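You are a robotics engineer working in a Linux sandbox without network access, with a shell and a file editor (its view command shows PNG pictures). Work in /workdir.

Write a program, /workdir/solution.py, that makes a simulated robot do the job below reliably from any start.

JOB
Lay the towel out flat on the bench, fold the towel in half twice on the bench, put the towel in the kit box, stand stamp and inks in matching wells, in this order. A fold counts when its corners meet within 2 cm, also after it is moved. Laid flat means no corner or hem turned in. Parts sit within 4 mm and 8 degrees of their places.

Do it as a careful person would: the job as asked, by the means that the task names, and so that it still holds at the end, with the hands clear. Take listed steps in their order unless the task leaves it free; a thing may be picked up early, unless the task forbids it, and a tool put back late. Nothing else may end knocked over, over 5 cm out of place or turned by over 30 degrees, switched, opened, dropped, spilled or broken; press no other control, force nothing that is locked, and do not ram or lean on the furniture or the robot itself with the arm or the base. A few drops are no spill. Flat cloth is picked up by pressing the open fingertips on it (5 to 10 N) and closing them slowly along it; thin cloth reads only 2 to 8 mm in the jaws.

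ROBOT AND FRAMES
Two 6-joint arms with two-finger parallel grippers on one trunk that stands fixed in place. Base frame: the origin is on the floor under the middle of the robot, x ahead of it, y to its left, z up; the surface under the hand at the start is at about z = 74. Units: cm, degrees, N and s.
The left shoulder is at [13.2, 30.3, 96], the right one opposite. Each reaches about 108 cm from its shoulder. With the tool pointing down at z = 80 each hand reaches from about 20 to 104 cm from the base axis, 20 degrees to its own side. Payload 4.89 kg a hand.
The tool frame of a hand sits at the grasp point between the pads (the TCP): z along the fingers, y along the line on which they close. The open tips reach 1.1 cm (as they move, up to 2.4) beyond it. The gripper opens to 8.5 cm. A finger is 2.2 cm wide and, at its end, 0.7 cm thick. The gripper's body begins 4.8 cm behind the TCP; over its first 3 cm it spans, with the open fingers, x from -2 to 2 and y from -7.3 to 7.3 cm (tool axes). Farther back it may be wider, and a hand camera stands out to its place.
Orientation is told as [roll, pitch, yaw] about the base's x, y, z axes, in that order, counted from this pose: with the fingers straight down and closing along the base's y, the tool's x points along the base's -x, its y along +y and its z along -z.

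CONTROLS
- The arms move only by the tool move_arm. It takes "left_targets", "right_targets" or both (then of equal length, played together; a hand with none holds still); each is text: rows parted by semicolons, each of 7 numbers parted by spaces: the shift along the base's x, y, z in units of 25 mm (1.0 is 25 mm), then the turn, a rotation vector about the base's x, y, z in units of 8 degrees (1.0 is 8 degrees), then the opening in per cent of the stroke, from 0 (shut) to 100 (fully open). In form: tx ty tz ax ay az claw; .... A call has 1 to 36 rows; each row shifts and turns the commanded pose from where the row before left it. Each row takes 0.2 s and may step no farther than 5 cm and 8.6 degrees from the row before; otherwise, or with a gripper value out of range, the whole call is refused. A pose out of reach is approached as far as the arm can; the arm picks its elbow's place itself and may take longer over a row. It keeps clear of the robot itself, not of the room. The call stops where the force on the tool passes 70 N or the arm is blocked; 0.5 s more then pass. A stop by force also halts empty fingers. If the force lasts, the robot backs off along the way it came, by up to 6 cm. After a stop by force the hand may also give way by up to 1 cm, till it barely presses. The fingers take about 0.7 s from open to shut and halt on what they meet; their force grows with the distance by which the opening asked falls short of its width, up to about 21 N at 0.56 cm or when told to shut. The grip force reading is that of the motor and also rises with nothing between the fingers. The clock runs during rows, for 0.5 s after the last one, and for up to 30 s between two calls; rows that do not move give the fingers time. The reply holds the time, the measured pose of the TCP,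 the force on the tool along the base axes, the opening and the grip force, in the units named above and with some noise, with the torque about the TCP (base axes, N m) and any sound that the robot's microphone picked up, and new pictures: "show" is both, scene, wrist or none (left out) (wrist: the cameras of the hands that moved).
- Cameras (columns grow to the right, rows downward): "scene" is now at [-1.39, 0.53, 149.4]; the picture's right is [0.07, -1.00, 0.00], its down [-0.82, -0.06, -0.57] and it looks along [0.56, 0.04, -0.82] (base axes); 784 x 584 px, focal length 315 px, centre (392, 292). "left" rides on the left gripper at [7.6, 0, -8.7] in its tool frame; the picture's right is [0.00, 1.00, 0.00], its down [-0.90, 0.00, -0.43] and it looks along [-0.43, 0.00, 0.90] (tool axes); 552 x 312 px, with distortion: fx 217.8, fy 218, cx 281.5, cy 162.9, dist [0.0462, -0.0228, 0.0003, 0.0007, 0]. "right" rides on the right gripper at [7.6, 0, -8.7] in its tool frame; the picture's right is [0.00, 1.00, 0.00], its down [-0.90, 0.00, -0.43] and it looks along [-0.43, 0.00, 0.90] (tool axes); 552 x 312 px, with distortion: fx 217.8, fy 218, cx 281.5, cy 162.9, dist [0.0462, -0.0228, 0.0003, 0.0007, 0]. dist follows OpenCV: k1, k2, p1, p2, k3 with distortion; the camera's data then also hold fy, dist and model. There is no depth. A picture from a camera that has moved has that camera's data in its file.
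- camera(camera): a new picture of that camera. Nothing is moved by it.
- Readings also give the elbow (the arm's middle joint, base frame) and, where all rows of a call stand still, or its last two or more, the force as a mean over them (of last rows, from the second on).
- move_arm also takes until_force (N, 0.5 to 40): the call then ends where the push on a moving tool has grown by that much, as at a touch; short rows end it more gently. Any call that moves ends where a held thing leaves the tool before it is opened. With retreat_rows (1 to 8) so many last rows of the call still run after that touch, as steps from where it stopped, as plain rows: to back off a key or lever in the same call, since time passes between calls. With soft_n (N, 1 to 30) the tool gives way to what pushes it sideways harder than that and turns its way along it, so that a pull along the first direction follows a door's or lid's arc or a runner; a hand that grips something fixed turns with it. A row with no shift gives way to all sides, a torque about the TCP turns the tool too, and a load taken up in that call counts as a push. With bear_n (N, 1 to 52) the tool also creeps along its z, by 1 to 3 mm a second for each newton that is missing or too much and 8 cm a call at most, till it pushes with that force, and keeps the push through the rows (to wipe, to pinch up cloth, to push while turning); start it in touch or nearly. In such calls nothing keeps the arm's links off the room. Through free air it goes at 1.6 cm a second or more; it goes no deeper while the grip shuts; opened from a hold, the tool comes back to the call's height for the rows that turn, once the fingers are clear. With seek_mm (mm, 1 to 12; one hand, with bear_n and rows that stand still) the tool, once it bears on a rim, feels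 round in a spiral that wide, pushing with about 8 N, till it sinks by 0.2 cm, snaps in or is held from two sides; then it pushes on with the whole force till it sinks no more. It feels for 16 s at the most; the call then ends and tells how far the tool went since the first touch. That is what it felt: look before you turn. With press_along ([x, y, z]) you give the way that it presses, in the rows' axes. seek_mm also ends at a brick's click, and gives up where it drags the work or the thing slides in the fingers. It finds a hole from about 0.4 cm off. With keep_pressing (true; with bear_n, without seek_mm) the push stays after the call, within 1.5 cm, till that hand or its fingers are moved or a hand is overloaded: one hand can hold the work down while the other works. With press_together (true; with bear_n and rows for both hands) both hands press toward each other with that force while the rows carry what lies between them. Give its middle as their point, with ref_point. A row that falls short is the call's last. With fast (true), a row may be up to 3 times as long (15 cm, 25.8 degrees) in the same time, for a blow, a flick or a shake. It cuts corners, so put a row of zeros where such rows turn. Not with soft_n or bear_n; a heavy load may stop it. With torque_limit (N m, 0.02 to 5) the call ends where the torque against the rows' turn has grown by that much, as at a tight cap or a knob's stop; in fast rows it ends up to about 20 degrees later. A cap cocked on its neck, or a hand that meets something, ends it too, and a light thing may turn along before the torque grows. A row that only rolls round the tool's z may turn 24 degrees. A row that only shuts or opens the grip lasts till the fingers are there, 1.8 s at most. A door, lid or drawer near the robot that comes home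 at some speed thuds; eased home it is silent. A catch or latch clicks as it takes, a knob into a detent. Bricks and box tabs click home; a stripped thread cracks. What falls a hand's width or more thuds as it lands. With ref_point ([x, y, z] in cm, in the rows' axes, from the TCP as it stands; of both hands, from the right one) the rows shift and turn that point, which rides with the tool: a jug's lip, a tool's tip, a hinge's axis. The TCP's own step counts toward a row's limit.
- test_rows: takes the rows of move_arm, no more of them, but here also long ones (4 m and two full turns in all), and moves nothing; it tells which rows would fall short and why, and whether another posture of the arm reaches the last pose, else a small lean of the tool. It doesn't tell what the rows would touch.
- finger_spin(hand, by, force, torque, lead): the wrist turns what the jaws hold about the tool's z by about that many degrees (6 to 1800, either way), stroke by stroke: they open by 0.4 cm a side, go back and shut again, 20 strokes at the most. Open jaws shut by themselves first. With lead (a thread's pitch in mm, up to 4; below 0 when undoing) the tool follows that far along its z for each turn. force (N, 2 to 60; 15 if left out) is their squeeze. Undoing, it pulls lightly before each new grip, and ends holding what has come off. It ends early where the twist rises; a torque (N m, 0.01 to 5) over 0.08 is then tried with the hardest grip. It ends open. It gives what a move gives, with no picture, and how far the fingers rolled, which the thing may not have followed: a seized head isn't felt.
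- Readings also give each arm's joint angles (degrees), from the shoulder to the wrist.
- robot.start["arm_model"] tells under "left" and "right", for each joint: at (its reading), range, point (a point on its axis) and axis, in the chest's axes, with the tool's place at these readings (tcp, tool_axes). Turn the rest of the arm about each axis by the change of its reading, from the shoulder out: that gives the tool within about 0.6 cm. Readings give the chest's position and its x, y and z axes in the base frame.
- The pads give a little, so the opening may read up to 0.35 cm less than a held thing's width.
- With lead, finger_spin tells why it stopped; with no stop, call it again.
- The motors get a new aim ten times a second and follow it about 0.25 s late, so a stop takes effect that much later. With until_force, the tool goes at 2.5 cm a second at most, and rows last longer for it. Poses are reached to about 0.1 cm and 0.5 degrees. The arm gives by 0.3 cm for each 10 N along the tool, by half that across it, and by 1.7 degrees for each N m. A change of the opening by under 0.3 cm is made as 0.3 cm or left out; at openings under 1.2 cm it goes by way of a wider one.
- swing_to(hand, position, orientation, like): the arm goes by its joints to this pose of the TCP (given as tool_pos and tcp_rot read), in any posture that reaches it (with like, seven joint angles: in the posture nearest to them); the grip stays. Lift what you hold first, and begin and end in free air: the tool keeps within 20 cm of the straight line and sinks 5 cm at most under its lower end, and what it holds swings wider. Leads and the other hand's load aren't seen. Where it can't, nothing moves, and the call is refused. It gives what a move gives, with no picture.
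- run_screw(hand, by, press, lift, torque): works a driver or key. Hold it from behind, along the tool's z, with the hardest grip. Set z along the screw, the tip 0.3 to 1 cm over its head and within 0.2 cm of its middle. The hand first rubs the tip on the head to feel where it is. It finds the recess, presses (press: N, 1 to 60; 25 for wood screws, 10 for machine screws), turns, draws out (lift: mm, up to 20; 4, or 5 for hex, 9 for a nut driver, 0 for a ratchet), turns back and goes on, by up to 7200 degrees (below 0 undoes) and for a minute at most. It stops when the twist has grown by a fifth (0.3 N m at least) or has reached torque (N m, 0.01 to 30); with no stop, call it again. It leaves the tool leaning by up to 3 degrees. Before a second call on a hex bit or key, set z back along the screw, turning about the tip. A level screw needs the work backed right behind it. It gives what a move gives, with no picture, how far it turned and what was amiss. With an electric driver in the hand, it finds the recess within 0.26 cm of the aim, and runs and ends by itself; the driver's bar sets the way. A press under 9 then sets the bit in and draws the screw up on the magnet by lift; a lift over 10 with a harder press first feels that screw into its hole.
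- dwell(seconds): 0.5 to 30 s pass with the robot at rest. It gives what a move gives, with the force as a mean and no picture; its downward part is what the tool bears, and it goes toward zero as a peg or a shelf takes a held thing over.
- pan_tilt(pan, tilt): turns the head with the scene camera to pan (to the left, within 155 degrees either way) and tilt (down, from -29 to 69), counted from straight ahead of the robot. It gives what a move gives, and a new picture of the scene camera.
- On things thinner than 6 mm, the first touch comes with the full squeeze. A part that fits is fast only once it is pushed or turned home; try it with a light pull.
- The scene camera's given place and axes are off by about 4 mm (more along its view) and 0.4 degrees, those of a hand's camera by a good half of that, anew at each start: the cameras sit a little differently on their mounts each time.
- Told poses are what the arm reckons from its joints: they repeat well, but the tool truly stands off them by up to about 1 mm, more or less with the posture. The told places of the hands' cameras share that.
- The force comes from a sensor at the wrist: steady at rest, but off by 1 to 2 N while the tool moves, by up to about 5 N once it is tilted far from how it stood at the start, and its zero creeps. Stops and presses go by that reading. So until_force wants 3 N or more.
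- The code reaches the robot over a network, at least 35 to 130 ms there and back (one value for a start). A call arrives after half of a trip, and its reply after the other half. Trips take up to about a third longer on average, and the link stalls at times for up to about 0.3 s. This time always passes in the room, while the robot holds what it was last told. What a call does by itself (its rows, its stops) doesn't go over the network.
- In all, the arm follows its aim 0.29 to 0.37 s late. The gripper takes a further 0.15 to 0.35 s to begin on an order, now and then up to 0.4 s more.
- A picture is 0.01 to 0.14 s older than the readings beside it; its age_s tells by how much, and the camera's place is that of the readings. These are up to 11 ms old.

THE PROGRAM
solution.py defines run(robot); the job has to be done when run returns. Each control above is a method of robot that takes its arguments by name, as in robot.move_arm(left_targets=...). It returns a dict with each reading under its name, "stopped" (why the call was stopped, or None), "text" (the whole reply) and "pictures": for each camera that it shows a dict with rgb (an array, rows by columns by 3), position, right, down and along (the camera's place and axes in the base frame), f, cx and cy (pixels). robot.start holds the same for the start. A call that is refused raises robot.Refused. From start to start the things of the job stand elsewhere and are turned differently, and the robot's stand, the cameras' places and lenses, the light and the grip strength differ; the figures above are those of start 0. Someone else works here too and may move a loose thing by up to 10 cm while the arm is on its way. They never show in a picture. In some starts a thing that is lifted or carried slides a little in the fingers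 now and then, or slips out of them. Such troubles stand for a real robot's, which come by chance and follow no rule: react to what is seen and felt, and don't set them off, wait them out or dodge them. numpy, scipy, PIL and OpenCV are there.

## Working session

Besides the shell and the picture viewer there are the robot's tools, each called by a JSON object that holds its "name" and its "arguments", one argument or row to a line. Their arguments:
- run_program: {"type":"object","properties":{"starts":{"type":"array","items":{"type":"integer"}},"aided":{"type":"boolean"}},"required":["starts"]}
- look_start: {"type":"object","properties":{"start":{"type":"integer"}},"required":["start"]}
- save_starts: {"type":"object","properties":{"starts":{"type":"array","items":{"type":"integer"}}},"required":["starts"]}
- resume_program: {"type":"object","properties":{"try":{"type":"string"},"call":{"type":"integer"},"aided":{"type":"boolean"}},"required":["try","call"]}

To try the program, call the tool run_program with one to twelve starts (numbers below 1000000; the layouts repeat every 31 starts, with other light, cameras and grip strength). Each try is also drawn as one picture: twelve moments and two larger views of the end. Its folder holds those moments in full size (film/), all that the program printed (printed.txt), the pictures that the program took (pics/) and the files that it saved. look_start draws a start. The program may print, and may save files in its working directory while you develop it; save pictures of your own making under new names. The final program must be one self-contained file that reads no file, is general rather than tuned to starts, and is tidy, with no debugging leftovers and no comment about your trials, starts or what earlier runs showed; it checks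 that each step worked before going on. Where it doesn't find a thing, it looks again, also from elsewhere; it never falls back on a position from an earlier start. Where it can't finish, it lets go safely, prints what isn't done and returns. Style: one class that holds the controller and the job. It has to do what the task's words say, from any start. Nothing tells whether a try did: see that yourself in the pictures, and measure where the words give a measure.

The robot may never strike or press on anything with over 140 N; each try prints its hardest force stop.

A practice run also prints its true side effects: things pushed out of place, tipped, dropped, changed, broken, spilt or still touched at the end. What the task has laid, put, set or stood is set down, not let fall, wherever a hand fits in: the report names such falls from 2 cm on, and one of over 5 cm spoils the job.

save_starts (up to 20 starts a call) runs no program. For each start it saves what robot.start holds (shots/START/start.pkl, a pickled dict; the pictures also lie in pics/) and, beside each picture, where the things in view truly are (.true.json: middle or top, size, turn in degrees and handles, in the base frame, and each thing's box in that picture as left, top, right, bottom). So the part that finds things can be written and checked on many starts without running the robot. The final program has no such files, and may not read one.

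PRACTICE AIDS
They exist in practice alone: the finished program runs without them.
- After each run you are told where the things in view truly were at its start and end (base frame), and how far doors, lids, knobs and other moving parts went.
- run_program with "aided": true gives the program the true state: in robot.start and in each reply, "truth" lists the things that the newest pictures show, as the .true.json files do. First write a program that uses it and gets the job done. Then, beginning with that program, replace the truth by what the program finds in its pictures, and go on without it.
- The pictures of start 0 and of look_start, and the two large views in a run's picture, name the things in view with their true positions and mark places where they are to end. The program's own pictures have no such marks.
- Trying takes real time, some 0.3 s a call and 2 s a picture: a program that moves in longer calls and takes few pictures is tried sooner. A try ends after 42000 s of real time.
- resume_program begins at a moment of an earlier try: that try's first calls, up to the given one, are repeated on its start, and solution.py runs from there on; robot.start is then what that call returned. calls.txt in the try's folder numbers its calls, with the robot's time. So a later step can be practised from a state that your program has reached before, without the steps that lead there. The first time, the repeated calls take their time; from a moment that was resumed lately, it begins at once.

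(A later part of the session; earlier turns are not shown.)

View /workdir/tmp/a.png

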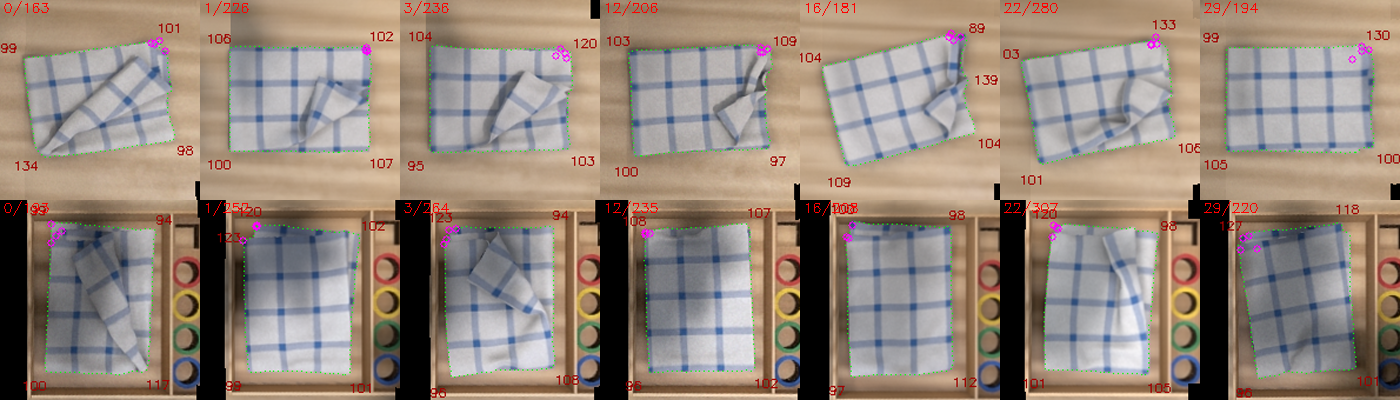

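```bash
cd /workdir && sed -i "s/if p\[2\] in('f2.hold','bx.see'): o.append('\\\\n  '\*(p\[2\]=='f2.hold')+/if p[2] in os.environ.get('T','bx.see').split(): o.append(/; s/^import sys,glob/import os,sys,glob/; s/if p\[2\]=='f2.see' and not/if 'T' not in os.environ and p[2]=='f2.see' and not/" tmp/gl.py && T="bx.pin bx.hold bx.rel" python3 tmp/gl.py 046; grep -h -A1 "GAP bx.pin" runs/046_start*/log.txt | grep ">> w" | tr '\n' ' '; cat > tmp/f1t.py <<'EOF'
import sys,glob,re,numpy as np
sys.path.insert(0,'tmp'); from gl import states
R=[]
for run in sys.argv[1:]:
  for d in sorted(glob.glob('runs/%s_start*'%run)):
    S=None; cur=None
    for l in open(d+'/log.txt'):
        if l.startswith('>> FLAT'): cur={}; S=S or states(d)
        if cur is None: continue
        if l.startswith('>> pinch'):
            for h,w,c,v in re.findall(r'([lr]) w ([\d.-]+) c(\d) \[([^\]]*)\]',l): cur[h]=dict(run=run,w=float(w),c=int(c),z=float(v.split()[2]),n=cur.get(h,{}).get('n',0)+1,h=h)
        p=l.split()
        if l.startswith('>> GAP f1.rel') and float(p[5])<15 or l.startswith('>> GAP f2.see'):
            K=np.array(S[int(p[3])][3]['towel']['own_corners'])
            for h,r in cur.items():
                c=r['c']; b=3-c; a=K[b]-K[b^1]; a=a[:2]/np.linalg.norm(a[:2]); f=np.array([-a[1],a[0]]); f*=np.sign(f[0]); e=K[c]-K[b]; r[p[2]]=[e[:2]@a,e[:2]@f,e[2]]
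            if p[2]=='f2.see': R+=cur.values(); cur=None
        if l.startswith('>> ERR'): cur=None
R=[r for r in R if np.linalg.norm(r['f2.see'])<6]
for name,t in(('single tip>1',lambda r:r['w']<.225 and r['z']>1),('thin w<.175',lambda r:r['w']<.175 and r['z']<=1),('w<.225',lambda r:.175<=r['w']<.225 and r['z']<=1),('doubled',lambda r:r['w']>=.225)):
  for par in(0,1):
    for rep in(0,1):
        E=np.array([r['f2.see'] for r in R if t(r) and r['c']%2==par and (r['n']>1)==rep])
        if len(E): print(name,'par',par,'retry',rep,'mean',E.mean(0).round(1),'sd',E.std(0).round(1),np.sort(np.linalg.norm(E,axis=1)).round(1))
EOF
python3 tmp/f1t.py 040 041 042 043 044 045 046; grep -n "edge_grip(" tmp/src_044/60_fold.py | head -3
```

```text
0: bx.pin@178(-1.0,-0.7,0.9)(0.8,-2.1,0.0)(-1.3,-0.5,0.9) bx.hold@182(-2.0,-0.8,0.8)(-1.2,-1.8,-0.2)(-3.3,-0.2,0.0) bx.rel@187(-2.0,-0.8,0.8)(-1.2,-1.8,-0.2)(-3.3,-0.2,0.0)
1: bx.pin@240(-0.2,0.1,0.1)(-0.0,0.1,0.8)(-1.0,0.9,1.0) bx.hold@242(-0.1,0.1,0.1)(-0.2,0.2,0.8)(-2.5,2.5,0.0) bx.rel@247(-0.1,0.1,0.1)(-0.2,0.2,0.8)(-2.5,2.5,0.0)
3: bx.pin@251(1.7,-0.1,0.4)(0.2,1.4,0.8)(0.7,1.1,1.0) bx.hold@253(0.1,-1.2,0.4)(-1.6,0.2,1.1)(-2.5,0.7,0.7) bx.rel@258(0.1,-1.2,0.4)(-1.6,0.2,1.1)(-2.4,0.7,0.7)
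12: bx.pin@220(0.0,-0.8,0.2)(1.2,-0.3,0.7)(0.3,-0.8,0.8) bx.hold@224(0.1,-0.7,0.2)(0.3,0.2,0.3)(-0.1,0.1,0.5) bx.rel@229(0.1,-0.6,0.2)(0.3,0.2,0.3)(-0.1,0.1,0.5)
16: bx.pin@195(-0.6,-0.5,0.7)(1.5,-0.9,2.0)(0.2,-1.3,1.6) bx.hold@197(-0.3,-0.4,0.6)(2.0,-0.8,1.6)(-0.2,-0.3,0.8) bx.rel@202(-0.3,-0.4,0.5)(2.0,-0.8,1.6)(-0.2,-0.3,0.7)
22: bx.pin@293(-0.4,-1.1,0.2)(0.2,-1.1,0.0)(-0.5,-0.8,1.6) bx.hold@296(-0.5,-0.8,0.3)(-0.4,-0.5,0.3)(-2.0,0.2,1.6) bx.rel@301(-0.5,-0.8,0.3)(-0.4,-0.5,0.3)(-2.0,0.2,1.6)
29: bx.pin@208(-1.6,-1.2,0.7)(1.2,0.3,-0.2)(-0.1,0.9,0.8) bx.hold@211(-2.3,-1.4,-0.1)(-0.5,0.9,-0.4)(-2.4,1.4,1.3) bx.rel@216(-2.3,-1.4,-0.1)(-0.5,0.9,-0.4)(-2.4,1.4,1.3)
>> w ('r', 0.56, 2.0, 6) >> w ('r', 0.46, 2.0, 6) >> w ('r', 0.43, 2.0, 6) >> w ('l', 0.19, 2.0, 6) >> w ('l', 0.31, 2.0, 6) >> w ('r', 0.29, 2.0, 6) >> w ('l', 0.25, 2.0, 6) single tip>1 par 0 retry 0 mean [-0.1 -0.   0.4] sd [0.5 0.4 0.5] [0.2 0.2 0.4 0.6 0.7 0.8 1.  1.9]
single tip>1 par 0 retry 1 mean [-0.   0.1  0.4] sd [0.4 0.2 0.3] [0.2 0.3 0.5 0.5 0.8 1.2]
single tip>1 par 1 retry 0 mean [-0.5 -0.   0.1] sd [0.5 0.7 0.1] [0.5 0.5 0.7 0.9 1.  1.  1.4 1.7]
single tip>1 par 1 retry 1 mean [-0.7 -4.6  0.7] sd [0. 0. 0.] [4.7]
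thin w<.175 par 0 retry 0 mean [-0.6  0.7  0.3] sd [0.6 1.5 0.6] [0.3 0.9 1.2 1.2 1.6 2.7 3.  3.1]
thin w<.175 par 0 retry 1 mean [-0.7 -0.8  1. ] sd [0.2 0.1 0.1] [1.4 1.6]
thin w<.175 par 1 retry 0 mean [-1.2 -1.   0.4] sd [0.4 1.1 0.5] [1.  1.7 1.9 2.1 2.9]
w<.225 par 0 retry 0 mean [-0.2 -1.7  0.5] sd [0.6 1.5 0.4] [0.7 1.5 2.2 2.3 4.1]
w<.225 par 0 retry 1 mean [-0.   0.2  0.9] sd [0.5 1.  0.4] [1.  1.4 1.5 2. ]
w<.225 par 1 retry 0 mean [-1.  -1.   0.1] sd [0.5 1.4 0.5] [0.8 1.3 1.8 3.5]
doubled par 0 retry 0 mean [-1.5  0.6  1. ] sd [0.7 1.5 0.2] [0.9 2.4 3.5]
doubled par 0 retry 1 mean [-0.1  1.3  0.6] sd [0. 0. 0.] [1.4]
doubled par 1 retry 0 mean [-0.6 -0.9  0.8] sd [0.6 1.2 0.4] [0.2 0.8 0.8 0.9 1.1 1.2 1.3 1.3 1.4 1.4 1.5 1.5 1.6 1.7 1.8 1.8 2.  2.4
 5.7]
doubled par 1 retry 1 mean [0.2 1.7 0. ] sd [0. 0. 0.] [1.7]
52:    def edge_grip(self, hand, point, out, bite, thickness):
78:            grip = self.edge_grip(hand, moving.point - self.wing * moving.ahead, out, bite, 2 * LAYER)
129:        grips = [self.edge_grip(hand, crease, out, bite, 4 * LAYER) for hand in HANDS]
```

```bash
cd /workdir && for s in 0 3 22; do echo -n "$s: "; awk '/>> FLAT/{f=1} /f2.see/{f=0} f' runs/046_start$s/log.txt | grep -E "^>> (pinch|ERR|span|SCOOP)" | sed -E 's/lean [0-9]+ sl [0-9]+ sw -?[0-9]+//g' | cut -c4-130 | tr '\n' ' '; echo; done; rm -f tmp/a.png; sed -i 's/f=320\/(17\*218/f=220\/(float(os.environ.get("F",12))*218/; s/160-f\*c\[0\]/110-f*c[0]/; s/120-f\*c\[1\]/90-f*c[1]/; s/(320,240)/(220,180)/; s/^import sys,re/import os,sys,re/' dev/cr.py; python3 dev/cr.py 6 046_start0:114:115:120 046_start16:130:131:136 046_start3:204:205 046_start22:238:239 046_start29:162:163 046_start12:165:166 046_start1:189:190:195
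```

```text
0: pinch 96 l w 0.2 c0 [ 0.1  0.2 -1. ]  r w 0.23 c1 [ 0.  -0.1 -0. ]  span 44.4 SCOOP 115 119 r [85.5,-24.1] -45 0.2 passes None 
3: pinch 186 l w 0.17 c1 [0.1 1.2 1.7]  r w 0.17 c0 [ 0.1 -0.4  1.3]  span 43.5 
22: pinch 220 l w 0.17 c1 [ 0.1 -0.3  0.5]  r w 0.17 c0 [ 0.2  0.1 -0.1]  span 42.8 
```

View /workdir/tmp/a.png

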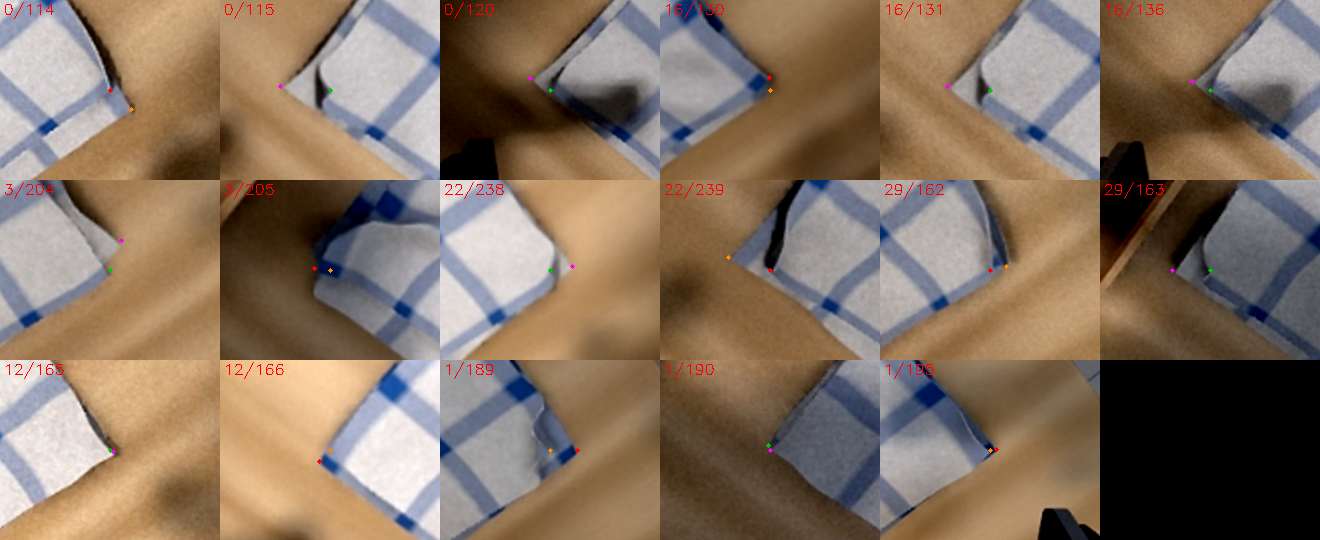

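```bash
cd /workdir && python3 tmp/bh.py 036 037 038 039 040 041 042 043 044 2>&1 | cut -c1-190 | head -40
```

```text
038 1 | F 3.7/3.8 p 3.5/3.5 r 4.9/5.1 E:of the box
038 22 | F 4.7/5.0 p 2.7/2.8 r 2.7/2.9 E:of the box | F 1.2/1.3 p 1.4/1.6 r 1.4/1.5 E:of the box
038 29 | F 6.9/7.0 p 6.9/6.9 r 6.9/7.0 E:of the box
040 1 | F 4.6/4.6 p 4.5/4.5 r 3.2/3.2
040 3 | F 1.5/1.8 p 1.6/1.6 r 6.2/6.9
040 12 | F 4.4/4.6 p 3.9/4.1 r 3.6/3.6 E:of the box
040 16 | F 10.6/10.6 p 9.9/9.9 r 8.6/8.6
040 26 | F 1.4/1.7 p 1.3/1.4 r 1.6/1.9 E:of the box
043 3 | F 5.7/5.9 p 1.2/1.5 p 1.2/1.4 r 1.8/2.3 E:of the box
043 7 | F 1.4/2.6 p 1.3/2.1 p 1.2/2.0 r 2.2/2.9 E:of the box
043 12 | F 1.2/1.8 p 1.2/1.8 p 0.9/1.6 r 1.3/2.4 E:of the box
043 17 | F 10.3/10.3 p 10.2/10.2 r 4.0/4.0 E:of the box
044 3 | F 2.9/2.9 p 3.0/3.0 r 3.1/3.1
044 7 | F 1.7/2.0 p 1.1/1.5 r 2.4/2.5
044 12 | F 1.5/2.5 p 1.5/1.7 r 2.3/2.4
044 16 | F 7.6/7.7 p 2.8/2.9 r 2.2/3.3 E:of the box
```

```bash
cd /workdir && grep -l SAVED dev/* tmp/*.py 2>/dev/null; cat dev/mkres.py 2>/dev/null | head -20; ls runs/046_start29/ctx2* runs/046_start12/ctx1[67]*; grep -E "^(199|200|201|202|203) " runs/046_start29/log.txt | cut -c1-90; sed -n '200,201p' runs/046_start29/calls.txt | cut -c1-80
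```

```text
dev/harness.py
dev/save.py
dev/saved.py
runs/046_start12/ctx166.pkl
runs/046_start12/ctx176.pkl
runs/046_start29/ctx201.pkl
runs/046_start29/ctx218.pkl
199 t393 r1036 box_towel/shove  r[93.8,-46.0,73.3,0.1,-0.0,0.3] F[-0.5,3.0,4.9] w8.07 
200 t394 r1038 box_towel/shove/lift  r[93.7,-46.0,82.1,0.1,-0.0,0.1] F[-0.3,1.0,0.2] w8.04
201 t394 r1039 box_towel right 
202 t398 r1041 find_towel/look_at/travel  r[95.2,-43.8,98.4,90.2,6.2,-0.3] F[-0.5,0.6,0.4]
203 t398 r1041 inspect/find_towel/look_at right 
200 394.2 s move_arm
201 394.2 s camera
```

```bash
cd /workdir && cat dev/save.py
```

```text
# usage: save.py run:call ...  -> dev/saved.py
import sys,pickle,glob,zlib,base64,numpy as np
sys.path.insert(0,'dev'); from t5 import recs
out={}
for a in sys.argv[1:]:
    run,n=a.split(':'); n=int(n)
    st=[r for r in recs('runs/'+run) if r[0]==n][0][2]
    fs=sorted(glob.glob(f'runs/{run}/ctx*.pkl')); f=([f for f in fs if int(f[-7:-4])<=n] or fs[:1])[-1]
    c=pickle.load(open(f,'rb')); b=c['bench']; b.grid=None; b.inside=np.float16(np.round(b.inside*8)/8); b.clear=np.float16(np.round(b.clear*8)/8)
    out[a]=(st,c)
open('dev/saved.py','w').write('SAVED=%r\n'%base64.b64encode(zlib.compress(pickle.dumps(out),9)))
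```

```bash
cd /workdir && python3 dev/save.py 046_start12:176 046_start29:201 046_start29:163 046_start1:195 && cat > dev/r.py <<'EOF'

@resumed
def run(j):
    j.limit=5000
    try:
        if j.key.endswith(BOXKEYS): h=180
        else: j.phase='f2'; h=j.fold_crosswise(4.5)
        j.phase='bx'
        if BOX: j.box_towel(h,5); log('>> BOXED',j.n,round(j.state['time']))
        else: j.inspect(PAD_LONG,PAD_SHORT,9)
    except RuntimeError as e: log('>> ERR',j.n,str(e)[:100])
    print(j.n,round(time.time()-j.t0))
BOXKEYS=(':201',); BOX=True; HANG=False; TAUT=0
def _carry(j,paths,**k):
    KitJob.carry(j,paths,**k); j.picture('scene')
Dev.carry=_carry
def _draw_in(self,entry,tolerance):
    if not HANG: return KitJob.draw_in(self,entry,tolerance)
    hand,start=entry.hand,self.pose(entry.hand); drop=PAD_LONG-entry.bite; wall=self.box.bay-BOX_HALF*entry.inward
    up=[self.at(wall-3*entry.inward,BENCH_Z+drop+3,start[3])]
    down=[self.at(wall+4*entry.inward,BENCH_Z+drop,entry.last[3]),self.shifted(entry.last,-3*entry.inward,BENCH_Z+6),entry.last]
    self.make_way(hand,up+down); self.carry({hand:up},step=1.5,ease=3); self.carry({hand:down},step=1.5,ease=3)
    self.release({hand:entry.inward},draw=1.4); self.towel_near=self.box.bay; self.inspect(PAD_LONG,PAD_SHORT,9)
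Dev.draw_in=_draw_in
def _tp(self,clasp,goal):
    P=KitJob.turning_path(self,clasp,goal); P[3][2]+=TAUT; P[4][2]+=TAUT/2; return P
Dev.turning_path=_tp
EOF
cat > dev/v.sh <<'EOF'
#!/bin/bash
cd /workdir; echo "$1" > dev/v.py; dev/build.sh dev/harness.py dev/gaps.py dev/saved.py dev/r.py dev/v.py; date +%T
EOF
chmod +x dev/v.sh; dev/v.sh "HANG=True; CLASP_WING=8.6"
```

```text
05:52:42
```

{"name": "resume_program", "arguments": {
  "try": "046_start12",
  "call": 176,
  "aided": true
}}

```text
start 12: the program ran to its end; ended at 466 s after 60 calls; force stops 0; side effects: none; picture: runs/047_start12/film.png
truly, at the start (base frame, cm): towel middle [57.1, 67.9, 76.3], its own corners [[51.2, 80.2, 74.1], [62.8, 69.7, 74.1], [49.2, 58.2, 74.5], [58.3, 79.4, 75.4]], 19% lying open; bench top [62.3, 10.5, 74.0], turned -90.0 degrees; kit box top [38.8, 18.8, 74.5], turned -90.0 degrees; dot stamp middle [40.7, -8.0, 77.6], turned -177.0 degrees; red ink pot middle [47.3, -7.6, 76.9], turned -87.0 degrees; yellow ink pot middle [34.1, -8.3, 76.9], turned -87.0 degrees; green ink pot middle [27.5, -8.6, 76.9], turned -87.0 degrees; blue ink pot middle [53.9, -7.3, 76.9], turned -87.0 degrees; kit box middle [38.8, 15.5, 75.8], turned -90.0 degrees; ink tray middle [40.7, -8.0, 74.5], turned -87.0 degrees
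truly, at the end (base frame, cm): towel middle [39.8, 19.5, 75.0], its own corners [[50.3, 28.2, 74.6], [50.9, 27.6, 75.0], [51.4, 28.0, 74.8], [50.9, 26.8, 74.7]], 25% lying open; bench top [62.3, 10.5, 74.0], turned -90.0 degrees; kit box top [38.8, 18.8, 74.5], turned -90.0 degrees; dot stamp middle [40.7, -8.0, 77.6], turned -177.0 degrees; red ink pot middle [47.3, -7.6, 76.9], turned -87.0 degrees; yellow ink pot middle [34.1, -8.3, 76.9], turned -87.0 degrees; green ink pot middle [27.5, -8.6, 76.9], turned -87.0 degrees; blue ink pot middle [53.9, -7.3, 76.9], turned -87.0 degrees; kit box middle [38.8, 15.5, 75.8], turned -90.0 degrees; yellow t-shirt middle [57.0, -47.5, 76.2], its own corners (two of the hem, then the upper outer ends) [[51.9, -49.8, 74.3], [57.4, -46.9, 74.2], [60.2, -53.7, 74.1], [52.6, -36.0, 74.1]], the middle of its top edge [61.5, -44.0, 74.2], 22% lying open; ink tray middle [40.7, -8.0, 74.5], turned -87.0 degrees
60 273
```

```bash
cd /workdir && dev/v.sh "HANG=False; CLASP_WING=8.6; TAUT=2.5; CREASE_BITES=(3.6,2.8)"
```

```text
06:11:47
```

{"name": "resume_program", "arguments": {
  "try": "046_start12",
  "call": 176,
  "aided": true
}}

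```text
start 12: the program ran to its end; ended at 466 s after 61 calls; force stops 0; side effects: none; picture: runs/048_start12/film.png
truly, at the start (base frame, cm): towel middle [57.1, 67.9, 76.3], its own corners [[51.2, 80.2, 74.1], [62.8, 69.7, 74.1], [49.2, 58.2, 74.5], [58.3, 79.4, 75.4]], 19% lying open; bench top [62.3, 10.5, 74.0], turned -90.0 degrees; kit box top [38.8, 18.8, 74.5], turned -90.0 degrees; dot stamp middle [40.7, -8.0, 77.6], turned -177.0 degrees; red ink pot middle [47.3, -7.6, 76.9], turned -87.0 degrees; yellow ink pot middle [34.1, -8.3, 76.9], turned -87.0 degrees; green ink pot middle [27.5, -8.6, 76.9], turned -87.0 degrees; blue ink pot middle [53.9, -7.3, 76.9], turned -87.0 degrees; kit box middle [38.8, 15.5, 75.8], turned -90.0 degrees; ink tray middle [40.7, -8.0, 74.5], turned -87.0 degrees
truly, at the end (base frame, cm): towel middle [39.9, 18.9, 75.0], its own corners [[51.2, 27.5, 74.6], [50.1, 27.2, 75.1], [52.0, 26.7, 75.2], [50.7, 26.9, 74.8]], 25% lying open; bench top [62.3, 10.5, 74.0], turned -90.0 degrees; kit box top [38.8, 18.8, 74.5], turned -90.0 degrees; dot stamp middle [40.7, -8.0, 77.6], turned -177.0 degrees; red ink pot middle [47.3, -7.6, 76.9], turned -87.0 degrees; yellow ink pot middle [34.1, -8.3, 76.9], turned -87.0 degrees; green ink pot middle [27.5, -8.6, 76.9], turned -87.0 degrees; blue ink pot middle [53.9, -7.3, 76.9], turned -87.0 degrees; kit box middle [38.8, 15.5, 75.8], turned -90.0 degrees; yellow t-shirt middle [57.0, -47.5, 76.2], its own corners (two of the hem, then the upper outer ends) [[51.9, -49.8, 74.3], [57.4, -46.9, 74.2], [60.2, -53.7, 74.1], [52.6, -36.0, 74.1]], the middle of its top edge [61.5, -44.0, 74.2], 22% lying open; ink tray middle [40.7, -8.0, 74.5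], turned -87.0 degrees
61 282
```

```bash
cd /workdir && python3 tmp/gh.py 047; python3 tmp/gh.py 048; grep -h -A1 "GAP bx.pin" runs/04[78]_start*/log.txt | grep ">> w"; cat > dev/sc.py <<'EOF'
# crops of all scene pictures of runs round the towel + top views
import sys; sys.path.insert(0,'dev'); sys.path.insert(0,'tmp')
from off import *
from gl import states
T=[]
for run in sys.argv[2:]:
    d='runs/'+run; S=states(d); fs=sorted(glob.glob(d+'/pics/*scene.png')); ns=[int(l.split()[0]) for l in open(d+'/log.txt') if l[0].isdigit() and l.split()[-1]=='scene']; I={}
    for n,f in list(zip(ns[::-1],fs[::-1])):
        if n<12 and 'resumed' not in open(d+'/log.txt').read(99): continue
        c=json.load(open(f[:-3]+'json')); t=S[n][3]['towel']; v=np.array(t['centre'])+[0,0,2]-c['position']; l=np.array([c['right'],c['down'],c['along']])@v
        u=np.array([c['cx'],c['cy']])+c['f']*l[:2]/l[2]; z=200/(40*c['f']/l[2]); I[n]=cv2.warpAffine(cv2.imread(f),np.array([[z,0,100-z*u[0]],[0,z,100-z*u[1]]]),(200,200),flags=cv2.INTER_CUBIC)
    for f in glob.glob(d+'/v*.png'):
        if I and int(f[-7:-4])>min(I): I[int(f[-7:-4])]=cv2.resize(cv2.imread(f)[95:265,95:265],(200,200),interpolation=cv2.INTER_CUBIC)
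    for n in sorted(I): T.append(cv2.putText(I[n],f'{run[:3]}/{run[9:]}/{n}',(3,12),0,.45,(0,0,255)))
sheet(T,int(sys.argv[1]))
EOF
rm -f tmp/a.png; python3 dev/sc.py 7 047_start12 048_start12
```

```text
12: f2.see@2:0.8,0.6 edge90.3 JUT93[[0.9,8.4,-2.2],[1.3,8.5,-2.1]] f2.cl@15:0.8,2.7 w0.27 f2.hold@21:0.8,10.1/10.1 f2.rel@26:0.7,10.2/10.2 bx.see@32:0.7,10.2/10.2 bx.see@40:0.7,10.0/10.0 bx.pin@46:0.7,10.0/10.0 bx.see@60:1.5,0.7/1.5 BOXED 60 466
12: f2.see@2:0.8,0.6 edge90.3 JUT93[[0.9,8.4,-2.3],[1.4,8.5,-2.2]] f2.cl@15:0.8,1.1 w0.27 f2.hold@21:0.7,2.1/9.9 f2.rel@26:0.7,2.2/2.2 bx.see@32:0.7,2.2/2.2 bx.see@40:0.7,2.2/2.2 bx.pin@46:0.7,2.1/2.1 bx.see@61:0.8,2.0/2.0 BOXED 61 466
>> w ('r', 0.19, 2.0, 6)
>> w ('r', 0.51, 3.6, 4)
```

View /workdir/tmp/a.png

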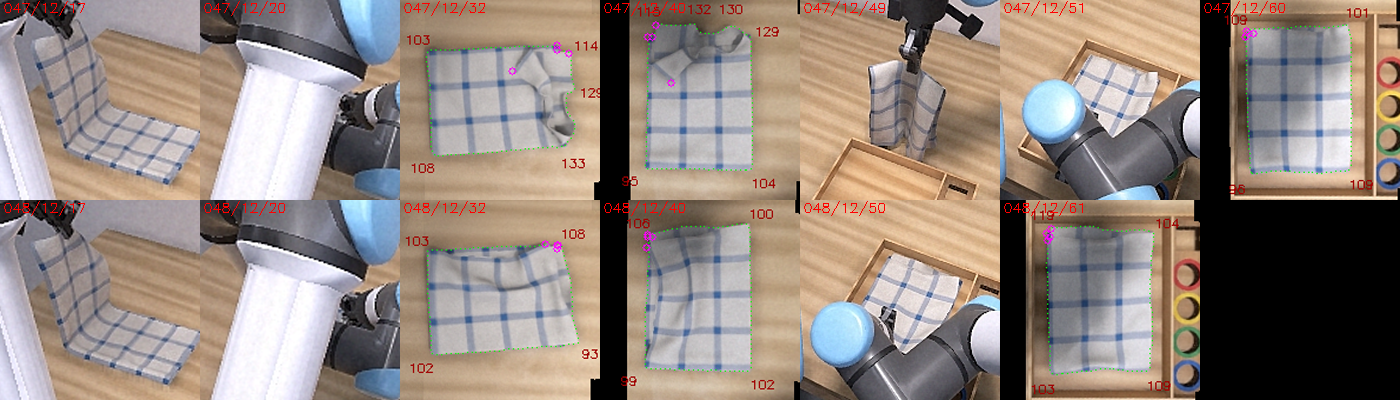

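```bash
cd /workdir && grep -h "FAILED" runs/046_start{4,7,22,26}/log.txt | cut -c4-70; grep -h -B2 -A1 -E "passed|70 N|blocked" runs/046_start17/log.txt | cut -c1-210; grep -E "^21[5-7] " runs/046_start17/log.txt | cut -c1-200; grep -E "^13[5-7] " runs/046_start9/log.txt | cut -c1-200; grep -E "^>> pinch" runs/046_start22/log.txt | sed -n 5,9p | cut -c4-130
```

```text
spread FAILED at 84 stopped in row 17 (right hand): the held thing 
spread FAILED at 175 stopped in row 8 (left hand): the held thing l
spread FAILED at 94 a corner could not be pinched
spread FAILED at 103 a corner could not be pinched
spread FAILED at 112 a corner could not be pinched
spread FAILED at 121 a corner could not be pinched
217 t444 r1194 fold_lengthwise/carry  l[87.1,43.6,75.3,-48.9,-20.0,-22.5] F[-0.4,-1.1,1.1] w0.16 r[78.7,0.7,77.9,27.0,-15.6,32.1] F[-2.4,0.7,52.2] w0.16 
>> ERR 217 a hand did not get to its place
218 t446 r1200 put_down  l[87.2,43.6,76.6,-49.0,-19.7,-22.4] F[-0.3,-0.8,0.6] w0.16 r[78.9,0.6,78.0,27.0,-15.7,32.4] F[-0.2,-0.4,5.0] w0.16 stopped in row 7 (right hand): the force on the tool passed its limit 
219 t449 r1209 put_down/set_jaws  l[87.1,43.6,76.7,-49.0,-19.7,-22.4] F[-0.3,-0.9,0.1] w3.04 r[79.0,0.6,78.1,27.1,-15.9,32.4] F[0.0,1.8,2.8] w3.04 
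215 t439 r1174 fold_lengthwise left 
216 t439 r1175 fold_lengthwise right 
217 t444 r1194 fold_lengthwise/carry  l[87.1,43.6,75.3,-48.9,-20.0,-22.5] F[-0.4,-1.1,1.1] w0.16 r[78.7,0.7,77.9,27.0,-15.6,32.1] F[-2.4,0.7,52.2] w0.16 
135 t261 r537 fold_lengthwise/carry  l[61.5,40.7,79.5,-131.2,1.6,-1.3] F[0.5,-0.7,0.2] w0.23 r[63.1,-1.8,79.5,137.6,1.1,1.5] F[0.2,0.2,-0.1] w0.21 
136 t265 r549 fold_lengthwise/tauten  l[61.4,43.1,79.4,-131.1,1.6,-1.3] F[-0.2,0.1,0.0] w0.23 r[63.2,-4.2,79.5,137.6,1.2,1.6] F[0.9,0.4,0.6] w0.0 stopped in row 19 (right hand): the held thing left th
137 t268 r562 fold_lengthwise/carry  l[62.7,43.4,86.5,-78.7,-0.2,0.1] F[0.2,-0.2,0.2] w0.23 r[62.9,-2.7,86.5,82.4,0.1,0.2] F[-0.3,-0.6,0.4] w0.0 
pinch 133 l w 0.36 c3 [-0.6  3.5 -1.2] lean 2 sl 0 sw 0
pinch 150 l w 0.28 c1 [ 0.1 -0.8  1.2] lean 2 sl 60 sw 0 r w 0.31 c3 [-2.2 -3.1  0.6] lean 2 sl 60 sw 0
pinch 174 l w 0.28 c1 [ 0.1 -0.3  1.7] lean 2 sl 60 sw 0 r w 0.0 c0 [ 2.5 -0.5 -1.4] lean 29 sl 52 sw -15
pinch 184 r w 0.17 c0 [ 0.1 -2.   1.3] lean 29 sl 52 sw -15
pinch 220 l w 0.17 c1 [ 0.1 -0.3  0.5] lean 2 sl 46 sw 0 r w 0.17 c0 [ 0.2  0.1 -0.1] lean 2 sl 44 sw 0
```

```bash
cd /workdir && rm -f tmp/a.png; L(){ ls runs/046_start$1/v*.png | sed -E 's/.*v0*([0-9]+).png/\1/' | sed -n "$2" | tr '\n' ':' | sed 's/:$//'; }; python3 dev/vs.py 7 35 046 7:$(L 7 2,8p) 26:$(L 26 3,8p) 22:$(L 22 5p)
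```

```text
(no output)
```

View /workdir/tmp/a.png

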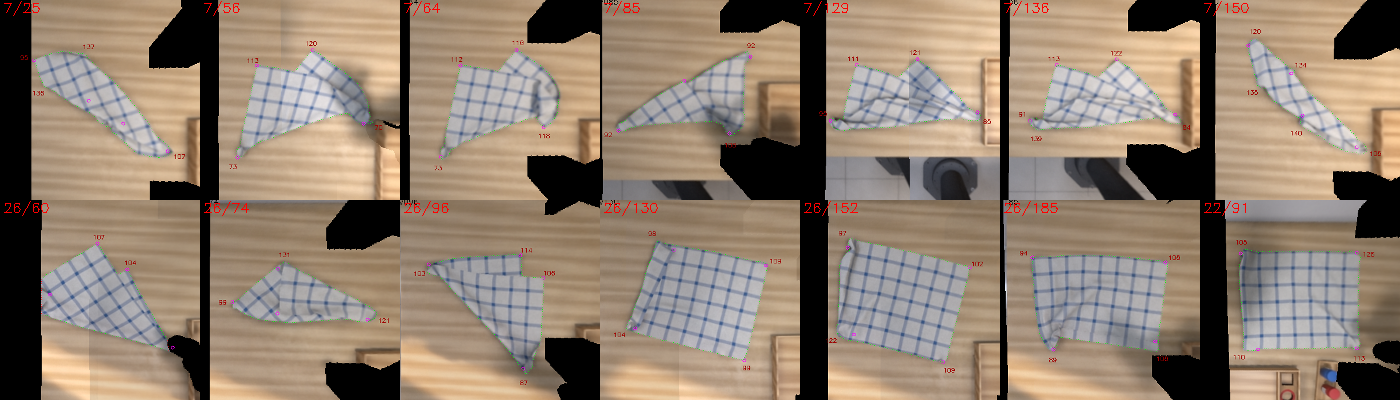

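```bash
cd /workdir && cat > tmp/e49.py <<'EOF'
import sys,re; sys.path.insert(0,'dev')
from ed import *
f='50_towel_hold.py'
sub(f,'''                if pairs and pairs[0].doubt < 3 and any(map(self.tug, pairs[0].ends)):
                    continue
''','''                if (pairs and pairs[0].doubt < 3 and not self.best_pair(pairs[:1])
                        and any(self.tug(shape, tip) for tip in pairs[0].ends)):
                    continue
''')
method(f,'tug','''
    def tug(self, shape, tip):
        """Draw a tip toward the site if no hand has room or reach for it.  True if that was done."""
        reach = min(self.gap(tip.point, arm.base) for arm in self.arms.values())
        if (self.elbow_room(tip.point + tip.out) > 3 and reach < 95) or self.misses_at(tip) > 1:
            return False
        self.misses.append(tip.point)
        way = self.unit(self.site.centre - tip.point)
        for depth, share in product((13, 9), (0.0, 0.5, 1.0)):
            spot = tip.point + depth * self.unit((1 - share) * way - share * tip.out)
            if cv2.pointPolygonTest(np.float32(shape.outline), tuple(spot), True) > 3:
                plan = self.plan_shove(np.array([[*spot + step * way, 0.0] for step in (0, 3, 6)]), (0,), 3.0)
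                if plan:
                    self.shove(plan)
                    return True
        return False
''')
sub(f,'''            grips = self.plan_grips(tips, bite, held)
            if grips is None:
                break
''','''            grips = self.plan_grips(tips, bite, held) or self.plan_grips(
                {hand: self.changed(tip, point=tip.point - tip.out) for hand, tip in tips.items()}, bite, held)
            if grips is None:
                self.misses += 3 * [tip.point for tip in tips.values()]
                break
''')
f='57_shove.py'
s=open('src/'+f).read()
s=s.replace('def plan_shove(self, route, leads):','def plan_shove(self, route, leads, opening=8.0):').replace('best, most = None, -np.inf','best, most, half = None, -np.inf, opening / 2 + 0.4').replace('4.4 *','half *').replace('(-4.4, 4.4)','(-half, half)').replace('poses, 8.0)','poses, opening)')
s=s.replace('''                best, most = SimpleNamespace(hand=hand, poses=poses, last=route[len(poses) - 1]), len(poses) - strain
''','''                best = SimpleNamespace(hand=hand, poses=poses, opening=opening, last=route[len(poses) - 1])
                most = len(poses) - strain
''').replace('{hand: 8.0}','{hand: plan.opening}').replace('100 * 8.0','100 * plan.opening')
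open('src/'+f,'w').write(s)
f='60_fold.py'
sub(f,'self.tauten(TOWEL_LONG + 0.5,','self.tauten(TOWEL_LONG - 1.3,')
sub(f,'inset = INSET - 0.6 * (hand == curled)','inset = INSET - 0.3 - 0.6 * (hand == curled)')
sub(f,'''                last = self.laying_pose(hand, place, BENCH_Z + 1.2, yaw, out)
''','''                last = self.laying_pose(hand, place, BENCH_Z + 1.2, yaw, out)
                if profile is FOLD_FALL and self.clearance(place) < 3:
                    raise RuntimeError("the towel has come too near the box")
''')
sub(f,'''        for goal in goals.values():
            goal.point = goal.point - drag * self.site.ahead
''','''        end = np.linspace(0, PAD_SHORT, 5)[:, None] * -self.site.ahead + goals["right"].point - drag * self.site.ahead
        dodge = np.clip(3 - self.clearance(end).min(), 0, 3)
        for goal in goals.values():
            goal.point = goal.point - drag * self.site.ahead + dodge * self.site.left
''')
sub(f,'''        doubled = [goal for hand, goal in goals.items() if self.width(hand) > DOUBLED]
''','')
sub(f,'self.iron(doubled)','self.iron(goals.values())')
method(f,'turning_path','''
    def turning_path(self, clasp, goal):
        """Three poses up with the cloth hanging plumb, then down round the crease with it taut."""
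        half, middle, out = self.gap(clasp.point, goal) / 2, (clasp.point + goal) / 2, clasp.out
        stops = [(clasp.point - 0.6 * out, 3.0, 0.8 * clasp.tilt),
                 (clasp.point - 3.5 * out, 6.5, 0.5 * clasp.tilt), (middle, half + 1.4, 0)]
        for angle in (25, 45, 62, 76, 90):
            up, on = self.toward(angle)
            stops.append((middle - on * half * out, 1.9 + up * (half - self.slack), min(angle / 60, 1) * clasp.last_tilt))
        return [self.tilted(clasp, *stop) for stop in stops]
''')
f='65_box.py'
sub(f,'''        """Slide the towel behind the box, then draw it by its crease over the wall into the bay.

        It never hangs free, so its layers stay as they are.
        """
''','''        """Slide the towel behind the box, then lift it by its crease into the bay."""
''')
sub(f,'''        """Draw the pinched towel over the wall, lay it in the bay, and see that it lies there."""
''','''        """Let the towel hang, brush its tail over the wall, lay it in the bay, and see that it is in."""
''')
sub(f,'''        path = [self.at(start[:2] + entry.inward, BENCH_Z + 7, start[3], start[4:6] - 25 * entry.inward),
''','''        wall, drop = self.box.bay - BOX_HALF * entry.inward, PAD_LONG - entry.bite
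        path = [self.at(wall - 3 * entry.inward, BENCH_Z + drop + 3, start[3], start[4:6]),
                self.at(wall + 4 * entry.inward, BENCH_Z + drop, entry.last[3], start[4:6]),
''')
sub(f,'step=1.2, ease=3','step=1.5, ease=3')
sub('dev/x.py',"j.phase=''; shape=j.lay_flat(); log('>> FLAT',j.n,round(j.state['time']))","""j.phase=''; shape=j.lay_flat(); v=[(44,20),(59,-24),(59,-14),(64,-9),(54,-19),(69,-24),(39,15),(49,25),(79,-14),(54,15),(49,-14),(64,-49)]; v=int(np.linalg.norm(v-j.box.centre,axis=1).argmin())+k
        j.slack=(1.2,3.0)[v%2]; globals().update(CLASP_WING=(7.0,8.3)[v//2%2],CREASE_BITES=((2.2,3.0),(3.2,4.0))[(v+1)//2%2]); log('>> FLAT',j.n,'%d,s%s,W%s,b%s'%(j.state['time'],j.slack,CLASP_WING,CREASE_BITES[0]))""")
sub('dev/x.py',"<260","<200"); sub('dev/x.py',">330",">400"); sub('dev/x.py',"(700 if self.phase else 450)","(760 if self.phase else 520)"); sub('dev/x.py',"=750","=800")
sub('tmp/fake.py','j.T=0;','j.T=0; j.slack=2;')
EOF
python3 tmp/e49.py; dev/build.sh dev/harness.py dev/gaps.py dev/x.py; (python3 tmp/fake.py 17 29 & python3 tmp/fake.py 22 26; wait) 2>&1 | cut -c1-160; python3 - <<'EOF'
import sys; sys.path.insert(0,'/workdir/tmp'); sys.path.insert(0,'/workdir/dev')
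from fake import *
j=fake(1); j.shape=shp(j,j.on_site(0,7),j.site.left,47.3,34.4); print([j.tug(j.shape,t) for t in j.tips_of(j.shape)])
EOF
```

```text
22 [90,0] 121 3 21.5 l[75,61,100,0] l[73,69,100,0] CL[73,91,10,30,-45] l[88,19,180,0] INl[6,0,16,0] 
17 [86,29] 143 3 21.5 l[77,40,80,0] CL[84,61,-10,22,-45] l[108,6,180,27] l[109,1,180,38] r[113,-11,180,38] INr[16,21,16,21] 
29 [71,-6] 102 2 -1.5 l[65,5,90,0] CL[68,26,0,37,-45] r[98,-46,180,0] INr[6,0,16,0] 
26 [77,25] 111 2 11.1 l[75,41,75,0] CL[83,61,-15,22,-45] l[83,-11,180,0] INl[6,0,16,0] 
[True, False, False, True]
```

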